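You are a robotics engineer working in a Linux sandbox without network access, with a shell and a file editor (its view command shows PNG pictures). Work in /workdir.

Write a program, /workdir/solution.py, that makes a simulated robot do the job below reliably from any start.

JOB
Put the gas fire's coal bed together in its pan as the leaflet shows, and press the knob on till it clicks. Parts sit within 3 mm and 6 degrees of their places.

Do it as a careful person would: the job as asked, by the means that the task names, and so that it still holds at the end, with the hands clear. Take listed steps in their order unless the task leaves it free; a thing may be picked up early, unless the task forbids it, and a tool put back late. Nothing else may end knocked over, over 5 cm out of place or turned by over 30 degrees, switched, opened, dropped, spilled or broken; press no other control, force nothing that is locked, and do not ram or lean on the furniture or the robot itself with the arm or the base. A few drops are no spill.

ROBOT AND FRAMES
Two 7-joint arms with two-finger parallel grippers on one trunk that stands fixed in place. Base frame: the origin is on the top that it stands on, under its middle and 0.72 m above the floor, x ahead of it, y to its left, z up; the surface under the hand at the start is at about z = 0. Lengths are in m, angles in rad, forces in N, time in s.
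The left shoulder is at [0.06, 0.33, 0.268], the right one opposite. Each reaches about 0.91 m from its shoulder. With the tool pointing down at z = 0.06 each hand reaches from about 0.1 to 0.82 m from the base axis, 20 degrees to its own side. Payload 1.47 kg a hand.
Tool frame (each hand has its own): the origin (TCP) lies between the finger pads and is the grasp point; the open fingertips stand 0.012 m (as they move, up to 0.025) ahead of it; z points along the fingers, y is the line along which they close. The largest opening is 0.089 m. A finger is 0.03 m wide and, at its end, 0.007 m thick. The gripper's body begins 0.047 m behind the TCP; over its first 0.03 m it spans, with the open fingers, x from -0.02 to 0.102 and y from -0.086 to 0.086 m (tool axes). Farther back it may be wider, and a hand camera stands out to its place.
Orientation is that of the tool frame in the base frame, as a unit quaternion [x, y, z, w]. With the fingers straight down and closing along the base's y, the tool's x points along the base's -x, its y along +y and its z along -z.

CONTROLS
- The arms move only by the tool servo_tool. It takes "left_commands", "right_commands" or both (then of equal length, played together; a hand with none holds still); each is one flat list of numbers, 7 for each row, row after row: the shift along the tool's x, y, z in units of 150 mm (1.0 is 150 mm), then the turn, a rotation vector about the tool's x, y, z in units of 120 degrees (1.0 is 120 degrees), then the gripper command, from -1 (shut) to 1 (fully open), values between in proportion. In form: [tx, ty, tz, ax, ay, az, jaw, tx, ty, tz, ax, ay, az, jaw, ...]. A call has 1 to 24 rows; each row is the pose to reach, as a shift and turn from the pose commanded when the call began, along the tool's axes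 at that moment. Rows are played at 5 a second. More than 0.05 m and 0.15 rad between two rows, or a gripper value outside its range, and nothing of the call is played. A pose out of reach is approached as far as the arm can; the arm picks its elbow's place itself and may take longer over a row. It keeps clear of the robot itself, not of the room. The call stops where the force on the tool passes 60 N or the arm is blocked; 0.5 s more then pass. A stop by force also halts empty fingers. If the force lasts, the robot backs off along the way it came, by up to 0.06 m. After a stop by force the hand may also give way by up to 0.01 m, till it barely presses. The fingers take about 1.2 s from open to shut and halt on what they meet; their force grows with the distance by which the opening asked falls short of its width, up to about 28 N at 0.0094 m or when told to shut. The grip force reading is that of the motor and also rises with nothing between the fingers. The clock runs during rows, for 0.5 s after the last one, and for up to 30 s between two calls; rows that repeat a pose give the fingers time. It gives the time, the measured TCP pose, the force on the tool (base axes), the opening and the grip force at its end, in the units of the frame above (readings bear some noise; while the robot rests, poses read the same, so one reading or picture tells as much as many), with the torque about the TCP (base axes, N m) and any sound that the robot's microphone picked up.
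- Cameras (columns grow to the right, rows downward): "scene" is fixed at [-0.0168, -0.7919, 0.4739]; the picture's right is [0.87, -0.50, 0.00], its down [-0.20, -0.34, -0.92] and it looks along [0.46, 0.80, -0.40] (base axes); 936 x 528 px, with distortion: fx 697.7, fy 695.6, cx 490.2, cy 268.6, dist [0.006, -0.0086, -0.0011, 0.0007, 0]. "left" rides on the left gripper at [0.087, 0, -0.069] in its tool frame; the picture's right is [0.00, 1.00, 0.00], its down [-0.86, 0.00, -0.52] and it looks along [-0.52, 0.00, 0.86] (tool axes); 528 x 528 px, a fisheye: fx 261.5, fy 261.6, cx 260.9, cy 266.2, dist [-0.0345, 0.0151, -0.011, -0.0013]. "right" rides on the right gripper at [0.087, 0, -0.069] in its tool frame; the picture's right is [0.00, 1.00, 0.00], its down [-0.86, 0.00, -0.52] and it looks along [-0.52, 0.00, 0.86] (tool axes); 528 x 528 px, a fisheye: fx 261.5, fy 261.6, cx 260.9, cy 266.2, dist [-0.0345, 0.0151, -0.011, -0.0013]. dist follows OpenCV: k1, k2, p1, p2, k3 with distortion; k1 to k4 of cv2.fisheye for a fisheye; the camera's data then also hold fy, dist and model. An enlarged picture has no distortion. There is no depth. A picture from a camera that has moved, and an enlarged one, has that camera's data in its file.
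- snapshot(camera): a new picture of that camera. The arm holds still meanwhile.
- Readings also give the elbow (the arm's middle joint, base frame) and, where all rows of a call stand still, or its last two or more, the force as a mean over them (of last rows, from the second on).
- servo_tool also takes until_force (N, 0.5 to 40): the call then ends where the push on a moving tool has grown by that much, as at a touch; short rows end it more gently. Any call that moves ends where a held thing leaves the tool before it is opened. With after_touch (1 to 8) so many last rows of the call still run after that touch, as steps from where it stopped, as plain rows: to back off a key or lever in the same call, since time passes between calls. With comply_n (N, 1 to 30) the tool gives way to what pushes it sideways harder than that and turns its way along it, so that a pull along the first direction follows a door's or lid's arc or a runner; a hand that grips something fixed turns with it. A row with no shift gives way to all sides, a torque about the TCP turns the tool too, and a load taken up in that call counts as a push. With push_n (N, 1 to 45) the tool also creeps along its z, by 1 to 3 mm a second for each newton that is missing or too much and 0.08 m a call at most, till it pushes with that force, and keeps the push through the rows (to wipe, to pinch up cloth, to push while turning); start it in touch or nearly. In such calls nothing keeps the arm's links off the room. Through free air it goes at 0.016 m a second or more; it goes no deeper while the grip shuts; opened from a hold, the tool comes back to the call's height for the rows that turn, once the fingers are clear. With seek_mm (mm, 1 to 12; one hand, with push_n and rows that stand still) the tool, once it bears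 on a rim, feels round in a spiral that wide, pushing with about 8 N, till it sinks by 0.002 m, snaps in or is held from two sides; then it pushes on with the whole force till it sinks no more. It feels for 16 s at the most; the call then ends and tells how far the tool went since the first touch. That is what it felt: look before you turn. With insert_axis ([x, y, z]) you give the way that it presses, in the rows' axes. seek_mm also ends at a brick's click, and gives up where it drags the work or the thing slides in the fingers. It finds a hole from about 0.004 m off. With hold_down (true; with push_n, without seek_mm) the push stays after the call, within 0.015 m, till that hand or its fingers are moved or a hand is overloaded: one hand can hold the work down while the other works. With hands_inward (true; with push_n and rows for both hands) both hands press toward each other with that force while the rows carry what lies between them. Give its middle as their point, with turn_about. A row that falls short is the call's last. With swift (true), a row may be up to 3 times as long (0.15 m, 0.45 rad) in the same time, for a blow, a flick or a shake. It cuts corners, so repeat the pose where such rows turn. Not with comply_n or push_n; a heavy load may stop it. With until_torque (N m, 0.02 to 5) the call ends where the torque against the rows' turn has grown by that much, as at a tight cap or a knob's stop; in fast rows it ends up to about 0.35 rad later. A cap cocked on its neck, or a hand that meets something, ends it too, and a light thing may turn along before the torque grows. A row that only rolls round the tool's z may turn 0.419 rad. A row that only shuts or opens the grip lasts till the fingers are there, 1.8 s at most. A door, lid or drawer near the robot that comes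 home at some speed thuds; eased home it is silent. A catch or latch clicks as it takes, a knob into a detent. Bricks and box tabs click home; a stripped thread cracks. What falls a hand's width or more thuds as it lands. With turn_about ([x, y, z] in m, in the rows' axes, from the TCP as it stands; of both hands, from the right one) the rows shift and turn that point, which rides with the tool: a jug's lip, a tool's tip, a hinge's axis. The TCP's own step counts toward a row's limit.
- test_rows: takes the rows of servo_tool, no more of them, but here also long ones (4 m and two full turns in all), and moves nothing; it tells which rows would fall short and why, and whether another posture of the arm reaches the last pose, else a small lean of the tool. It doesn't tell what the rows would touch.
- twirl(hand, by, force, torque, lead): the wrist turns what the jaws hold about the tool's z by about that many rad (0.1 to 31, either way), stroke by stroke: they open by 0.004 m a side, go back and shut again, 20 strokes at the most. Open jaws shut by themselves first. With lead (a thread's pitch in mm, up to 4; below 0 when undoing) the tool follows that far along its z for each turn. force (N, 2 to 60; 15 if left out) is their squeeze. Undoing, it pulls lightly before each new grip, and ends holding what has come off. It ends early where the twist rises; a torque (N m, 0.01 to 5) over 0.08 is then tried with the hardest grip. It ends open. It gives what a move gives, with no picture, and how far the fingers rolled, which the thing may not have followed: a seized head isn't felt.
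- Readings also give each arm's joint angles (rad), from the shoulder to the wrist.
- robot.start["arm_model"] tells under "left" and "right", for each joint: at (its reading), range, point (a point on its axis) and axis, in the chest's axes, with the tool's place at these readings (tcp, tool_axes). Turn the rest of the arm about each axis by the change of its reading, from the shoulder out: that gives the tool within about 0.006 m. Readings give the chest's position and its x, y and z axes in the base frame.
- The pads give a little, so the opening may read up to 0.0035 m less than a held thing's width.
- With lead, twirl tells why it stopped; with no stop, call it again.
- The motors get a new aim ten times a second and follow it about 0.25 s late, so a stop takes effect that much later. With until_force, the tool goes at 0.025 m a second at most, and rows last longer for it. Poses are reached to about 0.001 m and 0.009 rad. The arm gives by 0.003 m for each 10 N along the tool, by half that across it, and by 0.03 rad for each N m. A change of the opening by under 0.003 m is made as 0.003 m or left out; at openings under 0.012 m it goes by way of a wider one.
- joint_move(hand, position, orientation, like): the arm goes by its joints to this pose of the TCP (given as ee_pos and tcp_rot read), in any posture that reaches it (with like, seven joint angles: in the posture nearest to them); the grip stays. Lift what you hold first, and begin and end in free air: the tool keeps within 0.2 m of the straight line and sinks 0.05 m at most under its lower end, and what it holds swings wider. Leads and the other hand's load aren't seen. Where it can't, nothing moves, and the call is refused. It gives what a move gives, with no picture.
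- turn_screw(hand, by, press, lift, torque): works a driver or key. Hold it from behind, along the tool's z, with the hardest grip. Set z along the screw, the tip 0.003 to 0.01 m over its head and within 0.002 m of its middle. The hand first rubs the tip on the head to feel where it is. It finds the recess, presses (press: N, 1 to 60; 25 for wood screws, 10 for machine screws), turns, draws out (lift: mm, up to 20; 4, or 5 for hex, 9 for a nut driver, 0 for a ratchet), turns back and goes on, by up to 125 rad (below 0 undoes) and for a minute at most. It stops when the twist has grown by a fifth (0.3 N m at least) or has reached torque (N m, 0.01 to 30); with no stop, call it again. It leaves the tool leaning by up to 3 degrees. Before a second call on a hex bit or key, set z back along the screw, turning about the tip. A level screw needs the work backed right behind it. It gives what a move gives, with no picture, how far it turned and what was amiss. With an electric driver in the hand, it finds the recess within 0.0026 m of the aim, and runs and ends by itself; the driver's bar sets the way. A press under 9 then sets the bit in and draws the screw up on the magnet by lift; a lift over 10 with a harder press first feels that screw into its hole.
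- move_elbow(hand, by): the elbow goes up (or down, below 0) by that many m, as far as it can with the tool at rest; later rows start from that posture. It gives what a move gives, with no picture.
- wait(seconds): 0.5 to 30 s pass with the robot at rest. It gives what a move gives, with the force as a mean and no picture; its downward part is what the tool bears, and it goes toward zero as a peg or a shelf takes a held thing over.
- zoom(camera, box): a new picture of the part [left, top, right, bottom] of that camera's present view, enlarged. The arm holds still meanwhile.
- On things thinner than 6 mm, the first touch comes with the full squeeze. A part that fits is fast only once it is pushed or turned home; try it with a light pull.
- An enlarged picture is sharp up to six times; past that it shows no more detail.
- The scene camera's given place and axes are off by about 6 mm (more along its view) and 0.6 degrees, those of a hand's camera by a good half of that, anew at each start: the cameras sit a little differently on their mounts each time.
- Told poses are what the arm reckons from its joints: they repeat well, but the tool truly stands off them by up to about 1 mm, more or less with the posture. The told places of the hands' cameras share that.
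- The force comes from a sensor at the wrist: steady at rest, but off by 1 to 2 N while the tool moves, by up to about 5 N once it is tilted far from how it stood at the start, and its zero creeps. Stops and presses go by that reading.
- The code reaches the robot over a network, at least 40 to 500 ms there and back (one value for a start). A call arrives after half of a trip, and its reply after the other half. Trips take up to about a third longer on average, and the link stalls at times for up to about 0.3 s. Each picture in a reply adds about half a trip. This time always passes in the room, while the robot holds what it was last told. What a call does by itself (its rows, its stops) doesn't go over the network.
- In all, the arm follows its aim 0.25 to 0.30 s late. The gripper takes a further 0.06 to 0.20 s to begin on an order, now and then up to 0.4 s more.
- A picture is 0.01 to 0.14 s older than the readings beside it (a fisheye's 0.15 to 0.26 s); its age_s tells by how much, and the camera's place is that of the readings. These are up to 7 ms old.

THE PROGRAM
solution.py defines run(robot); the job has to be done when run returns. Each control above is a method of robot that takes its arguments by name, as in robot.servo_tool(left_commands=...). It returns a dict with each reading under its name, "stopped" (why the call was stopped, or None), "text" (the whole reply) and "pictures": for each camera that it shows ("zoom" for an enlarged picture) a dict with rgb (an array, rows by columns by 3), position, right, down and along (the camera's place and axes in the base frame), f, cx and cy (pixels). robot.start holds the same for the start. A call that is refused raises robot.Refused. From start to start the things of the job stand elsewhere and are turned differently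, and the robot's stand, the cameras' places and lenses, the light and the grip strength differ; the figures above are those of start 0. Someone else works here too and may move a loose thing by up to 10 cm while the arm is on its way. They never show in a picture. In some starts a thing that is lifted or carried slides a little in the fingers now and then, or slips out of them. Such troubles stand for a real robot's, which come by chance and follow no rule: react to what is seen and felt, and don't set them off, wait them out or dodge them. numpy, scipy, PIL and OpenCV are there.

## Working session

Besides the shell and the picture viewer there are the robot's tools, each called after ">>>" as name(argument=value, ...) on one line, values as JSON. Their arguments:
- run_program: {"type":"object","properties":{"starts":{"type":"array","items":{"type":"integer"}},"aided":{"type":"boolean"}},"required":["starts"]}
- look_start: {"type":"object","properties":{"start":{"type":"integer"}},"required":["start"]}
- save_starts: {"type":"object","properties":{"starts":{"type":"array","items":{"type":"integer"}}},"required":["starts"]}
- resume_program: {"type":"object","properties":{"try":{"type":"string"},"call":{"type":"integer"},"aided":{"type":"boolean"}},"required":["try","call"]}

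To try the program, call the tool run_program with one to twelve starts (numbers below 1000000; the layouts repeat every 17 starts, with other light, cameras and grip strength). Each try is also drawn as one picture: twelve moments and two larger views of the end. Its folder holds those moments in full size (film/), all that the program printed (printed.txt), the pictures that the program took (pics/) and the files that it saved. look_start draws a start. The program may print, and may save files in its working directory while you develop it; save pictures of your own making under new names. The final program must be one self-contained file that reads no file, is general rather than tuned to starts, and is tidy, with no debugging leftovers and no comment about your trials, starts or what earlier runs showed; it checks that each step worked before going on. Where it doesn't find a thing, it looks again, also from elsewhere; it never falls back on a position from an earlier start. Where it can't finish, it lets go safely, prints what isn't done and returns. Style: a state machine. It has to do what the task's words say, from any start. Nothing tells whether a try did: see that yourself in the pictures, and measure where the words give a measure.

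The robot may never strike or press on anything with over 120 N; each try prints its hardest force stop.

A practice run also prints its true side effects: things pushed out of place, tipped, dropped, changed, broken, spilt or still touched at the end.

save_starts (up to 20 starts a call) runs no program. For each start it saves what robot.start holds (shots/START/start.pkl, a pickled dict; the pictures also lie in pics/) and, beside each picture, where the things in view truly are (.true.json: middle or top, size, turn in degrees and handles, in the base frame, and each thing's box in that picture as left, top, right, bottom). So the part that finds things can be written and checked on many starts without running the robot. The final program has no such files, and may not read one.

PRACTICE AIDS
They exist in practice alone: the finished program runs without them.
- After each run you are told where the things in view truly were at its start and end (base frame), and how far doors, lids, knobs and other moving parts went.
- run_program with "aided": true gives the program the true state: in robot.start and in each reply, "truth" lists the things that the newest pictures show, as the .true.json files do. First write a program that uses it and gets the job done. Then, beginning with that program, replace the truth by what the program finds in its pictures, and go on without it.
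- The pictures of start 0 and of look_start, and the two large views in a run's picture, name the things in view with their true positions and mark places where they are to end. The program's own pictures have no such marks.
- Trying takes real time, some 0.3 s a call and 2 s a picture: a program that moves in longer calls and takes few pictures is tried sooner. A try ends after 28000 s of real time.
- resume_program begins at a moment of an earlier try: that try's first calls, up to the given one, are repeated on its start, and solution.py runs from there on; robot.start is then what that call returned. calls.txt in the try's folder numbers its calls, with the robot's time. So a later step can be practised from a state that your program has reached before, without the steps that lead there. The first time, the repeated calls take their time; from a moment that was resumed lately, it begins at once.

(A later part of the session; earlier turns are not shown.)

```bash
cd /workdir && cat src/d_find.py
```

```text
# ---------------------------------------------------------------- finding things

GRAIN = 0.002
EDGE_SAMPLES = 110
BLANK = 0.3

# How far a thing may be from where it is thought to be: shifts and turns along and about x, y and z.
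RESTING = np.array([8, 8, 1.5, 0.1, 0.1, 150]) * MM
LOOSE = np.array([8, 8, 8, 120, 120, 150]) * MM
IN_HAND = np.array([3, 1, 9, 15, 110, 15]) * MM
IN_SEAT = np.array([1.5, 1.5, 1.0, 4, 4, 20]) * MM
PAN_DRIFT = np.array([2, 2, 1.5, 2, 2, 8]) * MM


def likeness(colours, paints):
    """How well colours match one of these paints, from 0 to 1."""
    off = np.min([(((colours - mean) / spread) ** 2).sum(axis=-1) for mean, spread in paints], axis=0)
    return 1 / (1 + (off / 6) ** 2)


def screens_for(view, thing, others):
    """What may hide parts of a thing in a view: the hand, and other things near the line of sight."""
    eye, back = view.camera[:3, 3], inv(view.camera)
    screens = [(hand_screen(mm(view.opening)), back @ view.tool)]
    sight = unit(thing.middle - eye)
    for other in others:
        if np.linalg.norm(np.cross(other.middle - eye, sight)) < other.kind.radius + thing.kind.radius:
            screens.append((other.kind.shape, back @ other.pose))
    return screens


def paint_match(view, thing, screens):
    """How well the picture has the thing's colour where it should be, and the share of it that is in view."""
    points = apply(inv(view.camera) @ thing.pose, thing.kind.inner)
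    uv = view.project(points)
    seen = view.shows(uv) & (points[:, 2] > 0.01)
    for shape, relative in screens:
        seen &= ~shape.hides(inv(relative)[:3, 3], apply(inv(relative), points))
    if not seen.any():
        return 0.0, 0.0
    return float(likeness(view.sample(uv[None, seen])[0], thing.kind.paints).mean()), float(seen.mean())


def refine(views, thing, others, spread=RESTING, reaches=(8, 4, 2, 1.5), by_paint=1.0):
    """The thing moved to where its edges match the views best. Its colour counts `by_paint` in its score."""
    def moved(x):
        return nudged(thing.pose, x, thing.middle)

    sightings = [Sighting(view, thing.kind.shape, lambda x, back=inv(view.camera): back @ moved(x),
                          screens_for(view, thing, others)) for view in views]
    fit = Fit(sightings, spread, reaches)
    found = Thing(thing.kind, moved(fit.x))
    paint, share = np.array([paint_match(s.view, found, s.screens) for s in sightings]).T
    painted = min(1.0, 1.4 * (paint @ share) / (share.sum() + 1e-9)) * min(1.0, 3 * share.sum())
    found.score = fit.score * (1 - by_paint * (1 - painted))
    return found


def best_of(views, guesses, others, spread=RESTING, reaches=(5, 3, 1.5), by_paint=0.6):
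    fits = (refine(views, guess, others, spread, reaches, by_paint) for guess in guesses)
    return max(fits, key=lambda thing: thing.score)


def holes_seen(views, support, others):
    """How much more of the support's holes the views bear out than they would on a blank face."""
    total = 0.0
    for view in views:
        sighting = Sighting(view, SUPPORT.shape, lambda x, v=view: inv(v.camera) @ support.pose,
                            screens_for(view, support, others))
        sighting.measure(None, 2 * MM)
        if len(sighting.edges):
            trust = sighting.match(None, 1.2 * MM)[1]
            total += (trust[sighting.edges[:, 12] > 0] - BLANK).sum()
    return total


def rolled_right(views, thing, others):
    """The support is square across, so only its holes tell which of its faces is which."""
    if thing.kind is not SUPPORT:
        return thing
    rolls = [Thing(SUPPORT, thing.pose @ nudged(pose(), np.r_[0, 0, 0, turn, 0, 0], SUPPORT.middle), thing.score)
             for turn in np.radians(range(0, 360, 90))]
    return max(rolls, key=lambda roll: holes_seen(views, roll, others) + roll.pose[2, 2])


def spun(thing, count=18):
    """A thing in several turns about the upright through its middle."""
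    turns = np.outer(np.arange(count) * 2 * math.pi / count, (0, 0, 0, 0, 0, 1))
    return [Thing(thing.kind, nudged(thing.pose, turn, thing.middle)) for turn in turns]


def tumbled(views, thing, others):
    """The likeliest of all the ways in which a round part may have rolled over."""
    if thing.kind.turns:
        return []
    turns = Rotation.random(500, np.random.default_rng(0)).as_rotvec()
    starts = [Thing(thing.kind, nudged(thing.pose, np.r_[0, 0, 0, turn], thing.middle)) for turn in turns]
    rough = [refine(views, start, others, LOOSE * (1, 1, 1, 2, 2, 2), (3,)) for start in starts]
    return sorted(rough, key=lambda found: -found.score)[:16]


def settled(thing, table):
    """The thing laid level if it nearly is, and onto the table if it nearly touches it."""
    axes = np.vstack([thing.pose[:3, :3].T, -thing.pose[:3, :3].T])
    upward, where = axes[axes[:, 2].argmax()], thing.pose
    if abs(thing.kind.lowest(where) - table) < 0.005:
        if upward[2] > math.cos(0.06):
            where = nudged(where, np.r_[0, 0, 0, np.cross(upward, UP)], thing.middle)
        where = thing.kind.resting(where, table)
    return Thing(thing.kind, where, thing.score)


def sighted_in_hand(view, kind, gripped, slide):
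    """How far a held part has slid and tipped between the pads since it was gripped, and the score for that."""
    back = inv(view.camera) @ view.tool
    screens = [(hand_screen(mm(view.opening)), back)]
    spread = IN_HAND if kind.turns else IN_HAND * (0.7, 1, 1, 3, 1, 8)
    sighting = Sighting(view, kind.shape, lambda x: back @ nudged(gripped, x, np.zeros(3)), screens)
    down = unit(-view.tool[2, :3] * (1, 0, 1))
    fits = [Fit([sighting], spread, (5, 3, 1.5, 1.5), slide)]
    for pitches in ((0.0, -0.06, 0.06), np.arange(-0.6, 0.61, 0.08)):
        fits += [Fit([sighting], spread, (5, 3, 1.5, 1.5), np.r_[fall * down + pitch * pivot * UP, 0, pitch, 0])
                 for fall in (0, 0.005, 0.01, 0.016, 0.024) for pitch in pitches
                 for pivot in ((0.0, 0.06) if 0 < abs(pitch) < 0.1 and kind.radius > 0.1 else (0.0,))]
        fit = max(fits, key=lambda f: f.score - 0.02 * np.linalg.norm(f.x / spread))
        if fit.score > 0.72:
            break
    part = Thing(kind, view.tool @ nudged(gripped, fit.x, np.zeros(3)))
    return fit.x, fit.score * min(1.0, 0.4 + 1.6 * paint_match(view, part, screens)[0])


def mount_by_fingers(views):
    """Where a camera sits on its hand, from the open fingers in its views."""
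    sightings = [Sighting(view, open_fingers(), lambda x, v=view: inv(v.told @ pose(x)) @ v.tool) for view in views]
    fits = [Fit(sightings, (0.003, 0.003, 0.007), (5, 3, 1.5, 1), (0, 0, d * MM)) for d in (-14, -7, 0, 7, 14)]
    return pose(max(fits, key=lambda fit: fit.score).x)


def calibrate(views, pan, others):
    """How a camera is turned on its hand and where the pan is, from views of the pan and of the open fingers."""
    def back(x, view):
        return inv(view.camera @ pose(x[6:9], x[9:12]))

    sightings = []
    for view in views:
        sightings += [Sighting(view, PAN.shape, lambda x, v=view: back(x, v) @ nudged(pan.pose, x, pan.middle),
                               screens_for(view, pan, others)),
                      Sighting(view, open_fingers(), lambda x, v=view: back(x, v) @ v.tool)]
    spread = np.array([5, 5, 5, 0.3, 0.3, 20, 1, 1, 1, 5, 5, 5]) * MM
    fit = max((Fit(sightings, spread, (first, 4, 3, 2, 1.5, 1.5)) for first in (12, 6)), key=lambda fit: fit.score)
    return pose(fit.x[6:9], fit.x[9:12]), Thing(PAN, nudged(pan.pose, fit.x, pan.middle), fit.score)


class Overhead:
    """A view redrawn on a level plane, with the direction of the edge at each place."""

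    def __init__(self, view, height):
        self.view, self.eye = view, view.camera[:3, 3]
        self.height = min(height, self.eye[2] - 0.1)
        self.half = int(min(2.8 * (self.eye[2] - self.height), 0.56) / GRAIN)
        steps = np.arange(-self.half, self.half + 1) * GRAIN
        x, y = np.meshgrid(self.eye[0] + steps, self.eye[1] + steps)
        ground = np.stack([x, y, np.full_like(x, self.height)], axis=-1)
        uv = view.project(apply(inv(view.camera), ground))
        self.colour = view.sample(uv)
        coarse = apply(inv(view.tool), ground[::3, ::3])
        hidden = hand_screen(mm(view.opening)).hides(apply(inv(view.tool), self.eye), coarse.reshape(-1, 3), 2 * MM)
        hidden = cv2.resize(hidden.reshape(coarse.shape[:2]).astype(np.uint8), x.shape) > 0
        self.seen = (view.shows(uv, 6) & ~hidden).astype(np.float32)
        gx, gy = (cv2.Sobel(self.colour, cv2.CV_32F, *d, scale=1 / 8) for d in ((1, 0), (0, 1)))
        xx, yy, xy = (gx * gx).sum(2), (gy * gy).sum(2), (gx * gy).sum(2)
        double_angle = cv2.merge([xx - yy, 2 * xy]) * (self.seen / (xx + yy + 0.035 ** 2))[..., None]
        double_angle = 1.6 * cv2.GaussianBlur(double_angle, (0, 0), 1.6)
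        double_angle /= np.maximum(np.linalg.norm(double_angle, axis=2, keepdims=True), 1.0)
        self.edges = np.dstack([double_angle, self.seen])

    def sample(self, image, x, y, z):
        """The image's values for points given from the eye."""
        scale = float(self.height - self.eye[2]) / GRAIN / z
        return cv2.remap(image, x * scale + self.half, y * scale + self.half, cv2.INTER_NEAREST)

    def match(self, kind, paint, places, T):
        """How well a thing at pose T, shifted to each of the places, matches the edges and its colour."""
        e = kind.shape.edges
        pick = np.searchsorted(np.cumsum(e[:, 13]), (np.arange(EDGE_SAMPLES) + 0.5) / EDGE_SAMPLES * e[:, 13].sum())
        point, along, face_a, face_b = (e[pick, i:i + 3] @ T[:3, :3].T for i in (0, 3, 6, 9))
        point, outline_only = point + T[:3, 3] - self.eye, e[pick, 12] > 0
        point, along, face_a, face_b, places = (a.astype(np.float32) for a in (point, along, face_a, face_b, places))
        a, b = (places @ face[:, :2].T + (point * face).sum(1) < 0 for face in (face_a, face_b))
        visible = (a != b) | (a & b & ~outline_only)
        x, y, z = places[:, :1] + point[:, 0], places[:, 1:] + point[:, 1], point[:, 2]
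        u, v = along[:, 0] * z - x * along[:, 2], along[:, 1] * z - y * along[:, 2]
        found = self.sample(self.edges, x, y, z)
        agree = (found[..., 0] * (v * v - u * u) - 2 * found[..., 1] * u * v) / (u * u + v * v + 1e-9)
        weight = visible * np.where(a != b, np.float32(1.0), np.float32(0.5))
        edges = (agree * weight).sum(1) / np.maximum((found[..., 2] * weight).sum(1), 0.7 * weight.sum(1) + 1e-6)
        inner = (apply(T, kind.inner) - self.eye).astype(np.float32)
        colour = self.sample(paint, places[:, :1] + inner[:, 0], places[:, 1:] + inner[:, 1], inner[:, 2])
        return edges * np.minimum(1.0, 0.25 + colour.mean(axis=1))

    def candidates(self, kind, rest, allowed, count):
        """The likeliest poses of a thing that lies like `rest`, at places for which `allowed` holds."""
        paint = (likeness(self.colour, kind.paints) * self.seen).astype(np.float32)
        rest = shifted(rest, -apply(rest, kind.middle) * (1, 1, 0))
        middle = apply(rest, kind.middle)
        pitch = 0.004 + 0.02 * kind.radius
        steps = np.arange(-self.half * GRAIN, self.half * GRAIN, pitch)
        x, y = np.meshgrid(self.eye[0] + steps, self.eye[1] + steps)
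        near = cv2.GaussianBlur(paint, (0, 0), 0.15 * kind.radius / GRAIN)
        near = self.sample(near, *(np.float32(a) for a in (x - self.eye[0], y - self.eye[1], middle[2] - self.eye[2])))
        likely = (near > 0.2) & (np.hypot(x - self.eye[0], y - self.eye[1]) < 0.3 + 0.5 * kind.radius)
        places = np.c_[x[likely], y[likely]]
        places = places[allowed(np.c_[places, np.full(len(places), middle[2])])]
        if not len(places):
            return []
        span = math.pi if kind.turns == 2 and abs(rest[2, 0]) < 0.1 and lean_of(rest) < 0.1 else 2 * math.pi
        turns = math.ceil(span * kind.radius / pitch / 1.5)
        poses = [flat(0, 0, 0, span * i / turns) @ rest for i in range(turns)]
        scores = np.array([self.match(kind, paint, places, T) for T in poses])
        found = []
        while len(found) < count and scores.max() > 0.2:
            turn, place = np.unravel_index(scores.argmax(), scores.shape)
            found.append(Thing(kind, shifted(poses[turn], (*places[place], 0)), float(scores.max())))
            similar = np.abs(wrap((np.arange(turns) - turn) * span / turns, span)) < (0.5 if kind.turns else 4)
            scores[np.ix_(similar, np.linalg.norm(places - places[place], axis=1) < 0.025)] = 0
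        return found


def in_sight(view, thing):
    """Whether a view shows a thing from near enough to judge it."""
    seen = apply(inv(view.camera), thing.middle)
    return 0.02 < seen[2] and np.linalg.norm(seen) < 0.5 + thing.kind.radius and view.shows(view.project(seen), 10)


def collide(a, b):
    """Whether two things cannot both be where they are said to be."""
    if {a.kind, b.kind} in SOCKETS:
        return False
    return min(a.gap(apply(b.pose, b.kind.inner)), b.gap(apply(a.pose, a.kind.inner))) < -0.003


def turned_from(thing, where):
    """The angle by which a thing is turned from a pose, leaving out turns that make no difference."""
    step = inv(where) @ thing.pose
    if not thing.kind.turns:
        return lean_of(step)
    return math.hypot(lean_of(step), wrap(yaw_of(step), 2 * math.pi / thing.kind.turns))


def alike(a, b, distance=0.008, angle=0.15):
    return np.linalg.norm(a.middle - b.middle) < distance and turned_from(a, b.pose) < angle


def in_place(thing, seat):
    """Whether a part is down in its seat, and within the job's 3 mm and 6 degrees with a little to spare."""
    step = thing.middle - apply(seat, thing.kind.middle)
    turned_little = turned_from(thing, seat) < math.radians(4 if thing.kind.turns else 5.5)
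    return np.linalg.norm(step[:2]) < 2.8 * MM and abs(step[2]) < 0.45 * thing.kind.depth and turned_little


def colours_around(views, thing, table):
    """The colours that the views show on the table round a thing."""
    points = ring(mm(thing.kind.radius) + 25, 0, n=36) + (*thing.middle[:2], table)
    colours = []
    for view in views:
        uv = view.project(apply(inv(view.camera), points))
        back = inv(view.tool)
        seen = view.shows(uv) & ~hand_screen(mm(view.opening)).hides(apply(back, view.camera[:3, 3]), apply(back, points))
        colours.append(view.sample(uv[None])[0][seen])
    return np.vstack(colours)
```

```bash
cd /workdir && cat src/e_arm.py src/f_plan.py
```

```text
# ---------------------------------------------------------------- the arms

ROW_SHIFT, ROW_TURN = 0.04, 0.13
ROWS_PER_CALL = 20
WRIST_BACK, WRIST_OFFSET = 0.247, 0.076
ARM_LONGEST, MOST_TWIST = 0.642, 2.75
PARKED_JOINTS = [-1.0, -0.6, 0.0, 2.25, 0.0, 1.45, 0.0]


def between(a, b, share):
    turn = pose(rotvec=share * rotvec_of(inv(a) @ b))
    return shifted(a @ turn, share * (b[:3, 3] - a[:3, 3]))


def apart(a, b):
    """Distance and angle between two poses."""
    return np.linalg.norm(a[:3, 3] - b[:3, 3]), np.linalg.norm(rotvec_of(inv(a) @ b))


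def line(a, b, step=ROW_SHIFT):
    distance, angle = apart(a, b)
    n = max(1, math.ceil(max(distance / step, angle / ROW_TURN)))
    return [between(a, b, (i + 1) / n) for i in range(n)]


class Arm:
    """One arm: its readings, the pose it was last told to take, and the calls that move it."""

    def __init__(self, robot, readings, name):
        self.robot, self.readings, self.name = robot, readings, name
        self.side = 1 if name == "left" else -1
        chest = np.array(robot.start["chest position"])
        self.shoulder = chest + np.array(robot.start["arm_model"][name]["point"][0]) @ robot.start["chest axes"]
        self.aim = self.tool
        self.order = self.opening
        self.mount = np.eye(4)
        self.grey = np.zeros(3)
        self.heard = []
        self.load, self.gripped, self.slide = None, np.eye(4), np.zeros(6)
        self.parked = self.placed([0.3, self.side, 0.34, 0, 0, 0])

    def read(self, key):
        return self.readings[f"{self.name}_{key}"]

    @property
    def tool(self):
        return pose(self.read("ee_pos"), Rotation.from_quat(self.read("tcp_rot")).as_rotvec())

    @property
    def opening(self):
        return float(np.clip(self.read("grip_width"), 0, FULL_OPENING))

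    @property
    def in_hand(self):
        """The pose of the load in the tool's frame."""
        return nudged(self.gripped, self.slide, np.zeros(3))

    @property
    def holding(self):
        return self.order == 0 and self.opening > 0.004

    def call(self, control, **arguments):
        reply = getattr(self.robot, control)(**arguments)
        self.readings.update(reply)
        if reply.get("heard"):
            self.heard.append(str(reply["heard"]))
        return reply

    def rows(self, poses):
        jaw = 2 * self.order / FULL_OPENING - 1
        numbers, turn = [], np.zeros(3)
        for step in (inv(self.aim) @ p for p in poses):
            short = rotvec_of(step)
            turn = min((short, short - 2 * math.pi * unit(short)), key=lambda r: np.linalg.norm(r - turn))
            numbers += [*step[:3, 3] / 0.15, *turn / math.radians(120), jaw]
        return {f"{self.name}_commands": [float(n) for n in numbers]}

    def play(self, poses, **options):
        """Go through the poses. Tells whether the last one was reached."""
        for first in range(0, len(poses), ROWS_PER_CALL):
            chunk = poses[first:first + ROWS_PER_CALL]
            reply = self.call("servo_tool", **self.rows(chunk), **options)
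            distance, angle = apart(chunk[-1], self.tool)
            self.aim = chunk[-1] if distance < 0.9 * MM and angle < 0.007 else self.tool
            if reply["stopped"] or distance > 8 * MM or angle > 0.06:
                return False
        return True

    def move(self, target, step=ROW_SHIFT, **options):
        return self.play(line(self.aim, target, step), **options)

    def grip(self, opening):
        self.order = min(opening, FULL_OPENING)
        self.call("servo_tool", **self.rows([self.aim]))

    def unwind(self):
        """Go by the joints to the parking pose, with the elbow up."""
        try:
            self.call("joint_move", hand=self.name, position=self.parked[:3, 3].tolist(), like=PARKED_JOINTS,
                      orientation=Rotation.from_matrix(self.parked[:3, :3]).as_quat().tolist())
        except self.robot.Refused:
            return
        self.aim = self.tool

    def rest(self, seconds=0.5):
        self.call("wait", seconds=seconds)

    def can_follow(self, *legs):
        """Ask the robot whether it can go through these lists of poses; it moves nothing."""
        spare = (24 - 2 * len(legs)) / sum(len(leg) for leg in legs)
        poses = [leg[i] for leg in legs
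                 for i in np.unique(np.linspace(0, len(leg) - 1, 2 + int(spare * len(leg))).round().astype(int))]
        try:
            return "fall short" not in self.robot.test_rows(**self.rows(poses))["text"]
        except self.robot.Refused:
            return False

    def polar(self, T):
        """A pose as radius, bearing and height from the shoulder, the hand's tilt and its twist."""
        x, y = T[:2, 3] - self.shoulder[:2]
        bearing = math.atan2(y, x)
        local = flat(0, 0, 0, -bearing) @ T @ TOOL_DOWN
        tilt = unit(np.cross(UP, local[:3, 2])) * lean_of(local)
        twist = yaw_of(pose(rotvec=-tilt) @ local)
        if abs(twist) > MOST_TWIST + 0.1:
            wrist = self.side * self.read("joint angles")[6]
            twist = wrist + wrap(twist - wrist)
        return np.r_[math.hypot(x, y), bearing, T[2, 3], tilt[:2], twist]

    def placed(self, polar):
        radius, bearing, height, tilt_x, tilt_y, twist = polar
        hand = pose((radius, 0, height), (tilt_x, tilt_y, 0)) @ flat(0, 0, 0, twist) @ TOOL_DOWN
        return flat(*self.shoulder[:2], 0, bearing) @ hand

    def sweep(self, corners):
        """Poses along polar corners, near enough to each other to be rows."""
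        poses = []
        for a, b in zip(corners, corners[1:]):
            d = np.abs(b - a)
            length = math.hypot(d[0], d[2], d[1] * max(a[0], b[0]))
            angle = abs(b[1] + b[5] - a[1] - a[5]) + math.hypot(d[3], d[4]) + 0.6 * d[1]
            n = math.ceil(max(length / ROW_SHIFT, angle / ROW_TURN) - 1e-6)
            poses += [self.placed(a + (b - a) * (i + 1) / n) for i in range(n)]
        return poses

    def stretch(self, T):
        """How far the wrist is from the shoulder with the tool at T."""
        wrist = T[:3, 3] - WRIST_BACK * T[:3, 2] - self.shoulder
        along = wrist @ T[:3, 2]
        return math.hypot(along, np.linalg.norm(wrist - along * T[:3, 2]) - WRIST_OFFSET)

    def from_column(self, T):
        """How far the wrist is from the arm's column with the tool at T."""
        return np.linalg.norm((backed(T, WRIST_BACK)[:3, 3] - self.shoulder)[:2])

    def lifted(self, T, height):
        """The pose after a lift from T: straight up, or along the tool where the shoulder is in the wrist's way."""
        return raised(T, height) if self.from_column(T) > 0.23 else backed(T, height / -T[2, 2])

    def strain(self, T):
        """How awkward a pose is for this arm; infinite where it is out of reach."""
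        stretch, from_column, (_, bearing, _, _, _, twist) = self.stretch(T), self.from_column(T), self.polar(T)
        if stretch > ARM_LONGEST or from_column < 0.175 or abs(twist) > MOST_TWIST or abs(bearing) > 2.3:
            return math.inf
        cramped, far = max(0.0, 0.22 - from_column) / 0.012, max(0.0, stretch - 0.55) / 0.05
        return cramped ** 2 + far ** 2 + (twist / 1.8) ** 4 + max(0.0, -self.side * bearing - 0.9) * 2

    def look(self):
        """A picture of the hand's camera, taken at rest."""
        self.rest()
        picture = self.robot.snapshot(camera=self.name)["pictures"][self.name]
        return View(picture, self, self.tool, self.opening)


# ---------------------------------------------------------------- keeping clear

HIGHEST, CRUISE, CLEAR = 0.42, 0.15, 0.025
LOOK_BACK = 0.07

COLUMN = Kind("column", Shape().solid(np.vstack([ring(64, -20, n=12), ring(64, 12, n=12)]), 0.0)
              .solid(np.vstack([ring(46, z, n=12) for z in (0, 330)]), 0.0))
MAST = Kind("mast", Shape().solid(np.vstack([ring(50, z, n=12) for z in (0, 100)]), 0.0)
            .solid(np.vstack([ring(25, z, n=12) for z in (0, 700)]), 0.0))


@functools.lru_cache(maxsize=None)
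def hand_kind(opening_mm):
    return Kind("hand", hand_shape(opening_mm))


def hand_at(T, opening):
    return Thing(hand_kind(mm(opening)), T)


def whole_hand(opening):
    return np.vstack(hand_points(mm(opening)))


def clearance(points, things):
    return min((thing.gap(points) for thing in things), default=1.0)


def crowding(T, opening, things, table, margin=0.002):
    """The cost of coming to T along the tool and of rising from it; infinite where the hand would touch."""
    fingers, body = (apply(T, p) for p in hand_points(mm(opening)))
    if body[:, 2].min() < table + 0.006 + margin or fingers[:, 2].min() < table - 0.001 + margin:
        return math.inf
    points = np.vstack([fingers, body])
    steps = [0.025 * UP] + [-back * T[:3, 2] for back in (0, 0.02, 0.045, LOOK_BACK)]
    gap = clearance(np.vstack([points + step for step in steps]), things)
    return math.inf if gap < margin else (max(0.0, 0.016 - gap) / 0.005) ** 2


def arches(arm, a, b, lowest):
    """Polar corners of ways from a to b that rise, go over and come down, the lowest first."""
    for height in np.arange(max(a[2], b[2], lowest), max(HIGHEST, a[2], b[2]) + 0.01, 0.03):
        for nearest, farthest in ((0.25 if abs(a[1] - b[1]) > 0.3 else 0.2, 1.0), (0.26, 0.5), (0.3, 0.36)):
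            out, over = a.copy(), b.copy()
            for corner in (out, over):
                corner[0], corner[2] = np.clip(corner[0], nearest, farthest), height
                while arm.stretch(arm.placed(corner)) > ARM_LONGEST and corner[0] > 0.3:
                    corner[0] -= 0.005
            yield [a, out, over, b]


def detours(a, b):
    """Polar corners of ways from a to b by other postures."""
    for radius, height, share in np.random.default_rng(0).uniform((0.28, 0.18, 0), (0.45, 0.36, 1), (24, 3)):
        out, over = (np.r_[radius, end[1], height, share * end[3:5], end[5]] for end in (a, b))
        yield [a, out, over, b]


def routes(arm, start, end, points, things, table, lowest=0.0):
    """Ways from start to end on which these points of the tool keep clear of the things and the table."""
    def gap(poses):
        moved = np.vstack([apply(T, points) for T in poses])
        return min(clearance(moved, things), moved[:, 2].min() - table)

    a, b = arm.polar(start), arm.polar(end)
    at_ends, tight = min(CLEAR, 0.8 * gap([start, end])), []
    for ways in (arches(arm, a, b, lowest), detours(a, b)):
        clear = 0
        for corners in ways:
            poses = arm.sweep(corners) or [end]
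            passed = poses + [between(p, q, 0.5) for p, q in zip([start] + poses, poses)]
            far = [T for T in passed if min(apart(T, start)[0], apart(T, end)[0]) >= 0.05]
            gaps = gap(passed), gap(far) if far else 1.0
            if gaps[0] >= at_ends and gaps[1] >= CLEAR:
                yield poses
                clear += 1
            elif gaps[0] > min(at_ends, 0.004):
                tight.append((-sum(gaps), len(tight), poses))
            if clear == 4:
                break
    for _, _, poses in sorted(tight)[:4]:
        yield poses


def viewpoints(arm, target, distance, things, heading):
    """Tool poses from which the hand's camera looks down on a point, the handiest first."""
    choices, twist = [], arm.polar(arm.aim)[5]
    for towards, lean, farther in itertools.product(np.radians(range(0, 360, 30)), (0.0, -0.3, 0.3), (0.0, 0.06)):
        T = tool_pose(target, towards, lean) @ pose((-0.07, 0, -distance - farther))
        cost = arm.strain(T) + 3 * abs(lean) + 20 * farther + 4 * abs(wrap(towards - heading))
        if cost < math.inf and clearance(apply(T, whole_hand(FULL_OPENING)), things) > CLEAR:
            choices.append((cost + 0.3 * abs(arm.polar(T)[5] - twist), len(choices), T))
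    return [T for _, _, T in sorted(choices)]


# ---------------------------------------------------------------- choosing a grip and a goal

ROOMS_TO_GRIP = ((0.020, 0.0), (0.008, 3.0))
ROOM_TO_RELEASE = 0.010
STEEPEST = math.radians(66)
ROUNDABOUT, PER_TILT = 30.0, 16.0
MEETING_POINTS = ((0.33, 0.0, 0.21), (0.30, 0.0, 0.28))

Pick = collections.namedtuple("Pick", "cost thing arm grip opening")
Goal = collections.namedtuple("Goal", "cost way place taker", defaults=[None])


def cheapest(choices):
    return sorted((choice for choice in choices if choice.cost < math.inf), key=lambda choice: choice.cost)


def same_places(kind, where):
    """The poses in which a part fills the same place."""
    count = kind.turns or 24
    return [where @ flat(0, 0, 0, 2 * math.pi * i / count) for i in range(count)]


def effort(arm, T):
    if lean_of(T @ TOOL_DOWN) > STEEPEST:
        return math.inf
    return max(arm.strain(T), arm.strain(backed(T, LOOK_BACK)))


class Planner:
    """Weighs the ways to bring a part to a seat: straight, by way of the other hand, or by way of the table.

    Without a seat the part is only to be put aside. `margin` is the least gap between the hand and other things."""

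    def __init__(self, scene, thing, seat, margin=0.002):
        self.scene, self.thing, self.kind, self.seat, self.margin = scene, thing, thing.kind, seat, margin
        self.others, self.table = scene.others(thing), scene.table
        self.placing_costs = {}

    def pick(self, arm, where, grip, others):
        T = where @ grip.tool
        cost = grip.cost + effort(arm, T)
        if cost == math.inf or crowding(T, grip.width, others, self.table) == math.inf:
            return Pick(math.inf, self.thing, arm, grip, FULL_OPENING)
        crowded, opening = min((crowding(T, opening, others, self.table) + extra, opening)
                               for room, extra in ROOMS_TO_GRIP for opening in [min(grip.width + room, FULL_OPENING)])
        return Pick(cost + crowded, self.thing, arm, grip, opening)

    def placing(self, arm, place, grip):
        """The cost of having the part at a place and letting go of it there."""
        T = place @ grip.tool
        key = (arm.name, mm(grip.width), *(T.round(4).ravel() + 0.0))
        if key not in self.placing_costs:
            cost = effort(arm, T)
            if cost < math.inf:
                cost += crowding(T, grip.width + ROOM_TO_RELEASE, self.others, self.table, self.margin)
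            self.placing_costs[key] = cost
        return self.placing_costs[key]

    def seatings(self, arm, grip):
        """A coal fits in any turn, but is put as the leaflet draws it wherever that can be done."""
        places = [] if self.seat is None else same_places(self.kind, self.seat)
        return cheapest(Goal(self.placing(arm, place, grip) + 12 * (turn > 0 and self.kind is COAL), "seat", place)
                        for turn, place in enumerate(places))

    def clear_of_others(self, place):
        return clearance(Thing(self.kind, place).surface, self.others)

    def passings(self, giver, grip):
        """Places in the air where both hands meet in a V and the other one takes the part for its seat."""
        taker, goals = self.scene.partner(giver), []
        for second in self.kind.grips:
            a, b = grip.tool[:3, 2], second.tool[:3, 2]
            onward = self.seatings(taker, second) if -0.6 < a @ b < 0.5 else []
            if not onward:
                continue
            level = pose(rotvec=Rotation.align_vectors([(0, -giver.side, 0), -UP], unit([a - b, a + b]))[0].as_rotvec())
            level = shifted(level, -apply(level, (grip.tool[:3, 3] + second.tool[:3, 3]) / 2))
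            for point, yaw in itertools.product(MEETING_POINTS, (0.0, -0.4, 0.4)):
                place = flat(*point, yaw) @ level
                cost = ROUNDABOUT + onward[0].cost + self.placing(giver, place, grip) + 20 * point[2] + abs(yaw)
                if cost < math.inf and self.clear_of_others(place) > CLEAR:
                    taking = self.pick(taker, place, second, self.others + [hand_at(place @ grip.tool, grip.width)])
                    cost += crowding(place @ grip.tool, grip.width + ROOM_TO_RELEASE,
                                     [hand_at(place @ second.tool, second.width)], self.table)
                    goals.append(Goal(cost + taking.cost, "hand", place, taking))
        return cheapest(goals)

    def landing(self, grip):
        """The pose nearest to upright in which the part can be put on the table in this grip, and its cost."""
        axis = grip.tool[:3, 2] - 0.001 * grip.tool[:3, 0]
        swing = unit(np.cross(UP, axis)) * math.acos(np.clip(-axis[2], -1, 1))
        for share in np.linspace(0, 1, 19):
            lie = self.kind.resting(pose(rotvec=share * swing), self.table)
            T = lie @ grip.tool
            if lean_of(T @ TOOL_DOWN) < STEEPEST - 0.05 and crowding(T, grip.width, [], self.table, self.margin) == 0:
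                break
        topples = self.kind in HOLDERS and share > 0
        cost = ROUNDABOUT + 10 + PER_TILT * lean_of(lie) + 100 * topples
        return shifted(lie, -apply(lie, self.kind.middle) * (1, 1, 0)), cost

    def spots(self):
        """Free places on the table, each with its cost: the best are roomy and handy for the arm by the seat."""
        aim = self.thing.middle if self.seat is None else self.seat[:3, 3]
        shoulder = min((arm.shoulder for arm in self.scene.arms), key=lambda point: np.linalg.norm(point - aim))
        spots = []
        for spot in self.scene.table_grid():
            room = clearance(np.array([[*spot, self.table + 0.02]]), self.others)
            cost = 120 * max(0.0, 0.08 + 0.6 * self.kind.radius - room) + 6 * np.linalg.norm(spot - self.thing.middle[:2])
            if room > 0.05:
                spots.append((cost + 25 * abs(np.linalg.norm(spot - shoulder[:2]) - 0.42), *spot))
        return sorted(spots)

    def set_downs(self, arm, grip):
        lie, landing = self.landing(grip)
        spots = [spot for spot in self.spots if 0.22 < np.linalg.norm(spot[1:] - arm.shoulder[:2]) < 0.66]
        rough = cheapest(Goal(landing + cost + effort(arm, place @ grip.tool), "table", place)
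                         for cost, x, y in spots[:8] for yaw in np.radians(range(0, 360, 30))
                         for place in [flat(x, y, 0, yaw) @ lie])
        return cheapest(goal._replace(cost=goal.cost + self.placing(arm, goal.place, grip) + max(0.0, 10 - 200 * room))
                        for goal in rough[:30] if (room := self.clear_of_others(goal.place)) > 0.015)

    def goals(self, arm, grip):
        """What an arm can do with the part in this grip, the best first."""
        straight = self.seatings(arm, grip)
        yield from (goal for goal in straight[:3] if goal.cost < ROUNDABOUT)
        yield from cheapest([goal for goal in straight[:3] if goal.cost >= ROUNDABOUT]
                            + self.passings(arm, grip)[:3] + self.set_downs(arm, grip)[:4])

    def picks(self):
        return cheapest(self.pick(arm, self.thing.pose, grip, self.others)
                        for arm in self.scene.arms for grip in self.kind.grips_at(self.thing.pose))

    def straight_moves(self):
        return [(pick, goal) for pick in self.picks for goal in self.seatings(pick.arm, pick.grip)[:1]]

    def roundabout_moves(self):
        picks = sorted(self.picks, key=lambda pick: pick.cost + self.landing(pick.grip)[1])
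        picks = [pick for arm in self.scene.arms for pick in [pick for pick in picks if pick.arm is arm][:6]]
        return [(pick, goal) for pick in picks
                for goal in self.passings(pick.arm, pick.grip)[:2] + self.set_downs(pick.arm, pick.grip)[:1]]


def moves(planners):
    """Pairs of a pick and a goal for any of these planners' parts, the best first."""
    def cost(move):
        return move[0].cost + move[1].cost

    straight = sorted((move for planner in planners for move in planner.straight_moves()), key=cost)[:24]
    yield from (move for move in straight if cost(move) < ROUNDABOUT)
    yield from sorted([move for move in straight if cost(move) >= ROUNDABOUT]
                      + [move for planner in planners for move in planner.roundabout_moves()], key=cost)[:24]
```

```bash
cd /workdir && cat src/g_scene.py
```

```text
# ---------------------------------------------------------------- what is known, and looking for the rest

PLAIN, SURE, GOOD, FAIR, FAINT = 0.8, 0.68, 0.52, 0.42, 0.25
LEVELS = (0.0, 0.034, 0.07)

# Places to look from, for either arm: radius, bearing, outward tilt and twist.
SURVEYS = ([(0.36, bearing, 0.0, -1.3) for bearing in (0.75, 0.0, -0.75)],
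           [(0.25, bearing, 0.0, 0.0) for bearing in (-1.1, 0.0, 1.1)] + [(0.46, 0.5, 0.0, 0.0), (0.46, -0.4, 0.0, 0.0)],
           [(0.32, bearing, 0.5, 0.0) for bearing in (0.7, 0.0, -0.7)])


@functools.lru_cache(maxsize=14)
def overhead_of(view, height):
    return Overhead(view, height)


class Scene:
    """The things found so far, and the moves of the arms that serve to look at them."""

    def __init__(self, arms):
        self.arms, self.active = arms, arms[0]
        self.robot_parts = [Thing(COLUMN, pose((*arm.shoulder[:2], 0))) for arm in arms] + [Thing(MAST, pose())]
        self.things, self.seated, self.ruled_out = [], [], []
        self.pan, self.table, self.ground = None, 0.0, None
        self.on_table = [thing.middle[:2] for thing in self.robot_parts]

    def of_kind(self, kind):
        return [thing for thing in self.things if thing.kind is kind]

    def loose_parts(self):
        return [thing for thing in self.things if thing.kind.depth and thing not in self.seated]

    def others(self, thing):
        return [other for other in self.things + self.robot_parts if other is not thing]

    def partner(self, arm):
        return self.arms[arm is self.arms[0]]

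    def around(self, arm, thing):
        """The other things, with the other hand."""
        partner = self.partner(arm)
        return self.others(thing) + [hand_at(partner.tool, partner.opening)]

    def table_grid(self):
        """Points that lie between things that stand on the table, and so are on it too."""
        sides = ConvexHull(self.on_table).equations
        grid = np.array(list(itertools.product(np.arange(0.1, 0.7, 0.03), np.arange(-1.0, 1.0, 0.03))))
        return grid[(grid @ sides[:, :2].T + sides[:, 2]).max(axis=1) < 0]

    # -- moving about

    def travel(self, arm, end):
        """Go to a pose round all known things. Tells whether the tool got there."""
        points = whole_hand(max(arm.opening, arm.order))
        if arm.load:
            points = np.vstack([points, Thing(arm.load.kind, arm.in_hand).surface])
        lowest = CRUISE if not arm.load and apart(arm.aim, end)[0] > 0.12 else 0.0
        for poses in routes(arm, arm.aim, end, points, self.around(arm, arm.load), self.table, lowest):
            if arm.can_follow(poses):
                return arm.play(poses)
        return False

    def park(self, arm):
        if apart(arm.aim, arm.parked)[0] > 0.01 and not self.travel(arm, arm.parked):
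            arm.move(raised(arm.aim, max(0.0, arm.parked[2, 3] - arm.aim[2, 3])), until_force=15)
        strange = np.abs(np.array(arm.read("joint angles")) - PARKED_JOINTS).max() > 1.2
        if (strange or apart(arm.aim, arm.parked)[0] > 0.01) and arm.aim[2, 3] > 0.3:
            arm.unwind()

    def use(self, arm):
        """Make room for an arm."""
        self.park(self.partner(arm))
        self.active = arm

    def look_at(self, target, distance, heading):
        """A view down on a point by the handier arm, or None."""
        def bother(arm):
            return np.linalg.norm(target[:2] - arm.shoulder[:2]) + (0.0 if arm is self.active else 0.35)

        for arm in sorted(self.arms, key=bother):
            for T in viewpoints(arm, target, distance, self.others(None), heading)[:3]:
                self.use(arm)
                if self.travel(arm, T):
                    return arm.look()
        return None

    def look_round(self, target, distance, turns):
        """Views on a point from several sides."""
        views = (self.look_at(target, distance, self.active.polar(pose(target))[1] + turn) for turn in turns)
        return [view for view in views if view]

    def survey(self, arm, stations):
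        self.use(arm)
        arm.order = FULL_OPENING
        poses = [arm.placed([radius, arm.side * bearing, 0.34, 0, -tilt, arm.side * twist])
                 for radius, bearing, tilt, twist in stations]
        return [arm.look() for T in poses if self.travel(arm, T)]

    # -- finding

    def within_reach(self, points):
        distances = [np.linalg.norm(points[:, :2] - arm.shoulder[:2], axis=1) for arm in self.arms]
        return (np.min(distances, axis=0) < 0.75) & (points[:, 0] > -0.05)

    def belongs(self, views, thing):
        """From 0 to 1: how far the top round a thing looks like the top that the pan stands on."""
        if self.ground is None or not thing.kind.depth and thing.kind not in (RACK, STAND):
            return 1.0
        if self.pan.gap(thing.middle[None]) < thing.kind.radius + 0.05:
            return 1.0
        colours = colours_around(views, thing, self.table)
        return min(1.0, 0.3 + 2 * likeness(colours, [self.ground]).mean()) if len(colours) else 0.5

    def fits_in(self, thing):
        return not any(collide(thing, other) for other in self.others(thing))

    def seeds(self, views, kind, near, fallen):
        """Rough poses at which single views seem to show a thing of a kind besides the known ones."""
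        known = self.others(None)

        def free(points):
            ok = self.within_reach(points)
            if near is not None:
                ok &= np.linalg.norm(points[:, :2] - near[:2], axis=1) < 0.22
            for other in known:
                ok &= other.kind.shape.depth_of(apply(inv(other.pose), points)) < 0.002
            return ok

        def rough(rests, count):
            plane = self.table + (0.2 if kind is LEAFLET else 0.0)
            return [(view, guess) for view in views for rest in rests
                    for guess in overhead_of(view, plane).candidates(kind, raised(rest, self.table), free, count)]

        spread = RESTING if self.pan else RESTING * (1, 1, 5, 1, 1, 1)
        standing = raised(kind.lies[0], 0.008 if kind in HOLDERS else 0.0)
        seeds = [refine([view], guess, known, spread) for view, guess in rough([standing], 4)]
        if fallen:
            lying = rough([raised(lie, level) for lie in kind.lies for level in LEVELS], 2)
            lying.sort(key=lambda pair: -pair[1].score)
            seeds += [refine([view], guess, known, LOOSE, (10, 6, 3, 2)) for view, guess in lying[:48]]
        seeds.sort(key=lambda thing: -thing.score)
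        holder, places = HOLDERS.get(kind, (None, ()))
        return [Thing(kind, thing.pose @ place) for thing in self.of_kind(holder) for place in places] + seeds

    def guesses(self, views, kind, near=None, fallen=False):
        """Things of a kind that the views together seem to show, the likeliest first."""
        spread = LOOSE if fallen else RESTING if self.pan else RESTING * (1, 1, 5, 1, 1, 1)
        tried, found = [], []
        for seed in self.seeds(views, kind, near, fallen):
            showing = [view for view in views if in_sight(view, seed)]
            if showing and len(tried) < 14 and not any(alike(seed, other) for other in tried + self.ruled_out):
                tried.append(seed)
                thing = refine(showing, seed, self.others(None), spread, (10, 6, 3, 1.5) if fallen else (6, 3, 1.5))
                thing.score *= self.belongs(showing, thing)
                if thing.score > FAINT and self.fits_in(thing):
                    found.append(thing)
        centre = self.pan.middle if self.pan else np.zeros(3)
        return sorted(found, key=lambda thing: 0.6 * max(0.5, np.linalg.norm(thing.middle - centre)) - thing.score)

    def closer(self, guess):
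        """A thing as near views from several sides show it, in whatever way it lies."""
        kind, others, distance = guess.kind, self.others(guess), 0.07 + guess.kind.radius
        views = self.look_round(guess.middle, distance, (1.0, -1.0))
        if not views:
            return guess
        starts = spun(settled(guess, self.table), 18 if kind is COAL else 2)
        if not kind.turns:
            starts += spun(Thing(kind, pose(guess.middle - kind.middle)), len(starts))
        thing = best_of(views, starts, others, RESTING * (1, 1, 2, 1, 1, 1), (10, 5, 3, 1.5))
        if kind.depth and (thing.score < PLAIN or lean_of(thing.pose) > 0.01):
            views += self.look_round(thing.middle, distance, (0.0,))
            thing = refine(views, thing, others, RESTING, (3, 1.5))
            lying = best_of(views, [guess, thing] + tumbled(views, thing, others), others, LOOSE, (8, 4, 2, 1.5))
            if lying.score > 1.08 * thing.score:
                thing = lying
        thing = settled(rolled_right(views, thing, others), self.table)
        thing.score *= self.belongs(views, thing)
        return thing

    def find(self, kind, views, near=None, fallen=False):
        """Look for one more thing of a kind in these views, and from close by where they leave doubt."""
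        large = kind in (PAN, LEAFLET)
        guesses = self.guesses(views, kind, near, fallen)
        fresh = (guess for guess in guesses if not any(alike(guess, other, 0.02, 0.3) for other in self.ruled_out))
        for guess in itertools.islice(fresh, 3):
            thing = guess if large or (guess.score > SURE and not fallen) else self.closer(guess)
            if thing.score > (FAIR if large else GOOD) and self.fits_in(thing):
                self.things.append(thing)
                self.add_holder(thing, views)
                if kind not in (RACK, STAND):
                    self.on_table.append(thing.middle[:2])
                return thing
            self.ruled_out.append(guess)
        return None

    def add_holder(self, part, views):
        """Note the holder in which a part stands, if it isn't known yet."""
        holder, places = HOLDERS.get(part.kind, (None, ()))
        if holder and lean_of(part.pose) < 0.05 and clearance(part.pose[None, :3, 3], self.of_kind(holder)) > 0:
            starts = [Thing(holder, holder.resting(part.pose @ inv(place), self.table)) for place in places]
            thing = best_of([view for view in views if in_sight(view, part)] or views, starts, self.things)
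            if thing.score > FAIR and self.fits_in(thing):
                self.things.append(thing)

    def hunt(self, kind, near=None):
        """Look for a thing of a kind afresh: round a point if one is given, then all over the table."""
        self.ruled_out, fallen = [], kind.depth > 0
        if near is not None:
            views = self.look_round(np.r_[near[:2], self.table], 0.22, (1.0, 0.0, -1.0))
            if thing := self.find(kind, views, near, fallen):
                return thing
        for stations in SURVEYS:
            for arm in (self.active, self.partner(self.active)):
                if thing := self.find(kind, self.survey(arm, stations), None, fallen):
                    return thing
        return None

    # -- the pan

    def calibrate(self, arm):
        """Look at the pan from three sides to learn how the hand's camera sits. Gives the views if that worked."""
        self.use(arm)
        radius, bearing = arm.polar(self.pan.pose)[:2]
        views = []
        for twist, tilt_x, tilt_y, distance in ((-1.5, -0.3, 0, 0.27), (1.5, 0.3, 0, 0.27), (0, 0, -0.25, 0.19)):
            over = arm.placed([radius, bearing, self.table, tilt_x, tilt_y, twist]) @ pose((-0.04, 0, -distance))
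            polar = arm.polar(over)
            polar[0] = max(polar[0], 0.2)
            while polar[0] > 0.2 and (arm.stretch(arm.placed(polar)) > ARM_LONGEST - 0.04 or clearance(
                    apply(arm.placed(polar), whole_hand(FULL_OPENING)), self.others(None)) < CLEAR):
                polar[0] -= 0.01
            if self.travel(arm, arm.placed(polar)):
                views.append(arm.look())
        if len(views) < 2:
            return []
        correction, pan = calibrate(views, self.pan, self.others(self.pan))
        if pan.score < GOOD:
            return []
        arm.mount, self.pan.pose, self.table = arm.mount @ correction, pan.pose, pan.pose[2, 3]
        self.ground = (np.median(colours_around(views, pan, self.table), axis=0), (0.45, 0.15, 0.05))
        return views

    def shift_pan(self, where):
        for thing in self.seated:
            thing.pose = where @ inv(self.pan.pose) @ thing.pose
        self.pan.pose = where

    def follow_pan(self, views):
        """Bring the pan's pose up to date from near views. Tells whether they show it about where it was."""
        level = Thing(PAN, flat(*self.pan.pose[:2, 3], self.table, yaw_of(self.pan.pose)))
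        pan = refine(views, level, self.others(self.pan), PAN_DRIFT, (4, 2, 1.5), 0.0)
        if pan.score < GOOD:
            starts = [Thing(PAN, shifted(level.pose, step)) for step in ring(10, 0, n=6)]
            pushed = best_of(views, starts, self.others(self.pan), RESTING, (10, 5, 3, 1.5), 0.0)
            if pushed.score > max(FAIR, 1.25 * pan.score):
                pan = pushed
        if pan.score > FAINT:
            self.shift_pan(pan.pose)
        return pan.score > FAINT

    def find_pan_again(self):
        """Look whether the pan is still at its place, and for it elsewhere if not. Tells whether it was found."""
        if self.follow_pan(self.look_round(self.pan.middle, 0.2, (1.0, -1.0))):
            return True
        known = [self.pan] + self.seated
        self.things = [thing for thing in self.things if thing not in known]
        found = self.hunt(PAN, self.pan.middle)
        self.things = known + [thing for thing in self.things if thing is not found]
        if found:
            self.shift_pan(found.pose)
        return found is not None

    # -- checking

    def recheck(self, view, thing):
        """Bring a thing's pose up to date from a near view. Tells whether it is still about there."""
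        upright = lean_of(thing.pose) < 0.01
        starts = spun(thing) if thing.kind is COAL and upright else [thing]
        spread = RESTING * (0.5, 0.5, 1, 1, 1, 0.5) if upright else LOOSE * 0.35
        seen = best_of([view], starts, self.around(view.arm, thing), spread)
        if seen.score > FAIR:
            thing.pose = settled(seen, self.table).pose
        return seen.score > FAIR

    def sits(self, thing, foot):
        """Look whether a part is in its seat, given in the pan's frame, and note where it is."""
        kind, others, views = thing.kind, self.others(thing), []
        heading = yaw_of(self.active.aim)
        for turn in (0.8, -0.8, 2.4):
            view = self.look_at(apply(self.pan.pose @ foot, kind.middle), 0.06 + 0.7 * kind.radius, heading + turn)
            if not view:
                continue
            views.append(view)
            self.follow_pan(views)
            seat = self.pan.pose @ foot
            inside = refine(views, Thing(kind, seat), others, IN_SEAT, (3, 2, 1.5))
            starts = [thing, inside] + [Thing(kind, raised(seat, share * kind.depth)) for share in (0.5, 1)]
            free = best_of(views, starts, others, LOOSE * 0.6, (6, 3, 2, 1.5))
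            seen = rolled_right(views, inside if inside.score > 0.9 * free.score else free, others)
            thing.pose, thing.score = seen.pose, seen.score
            if seen.score > FAIR and in_place(seen, seat):
                return True
        return False
```

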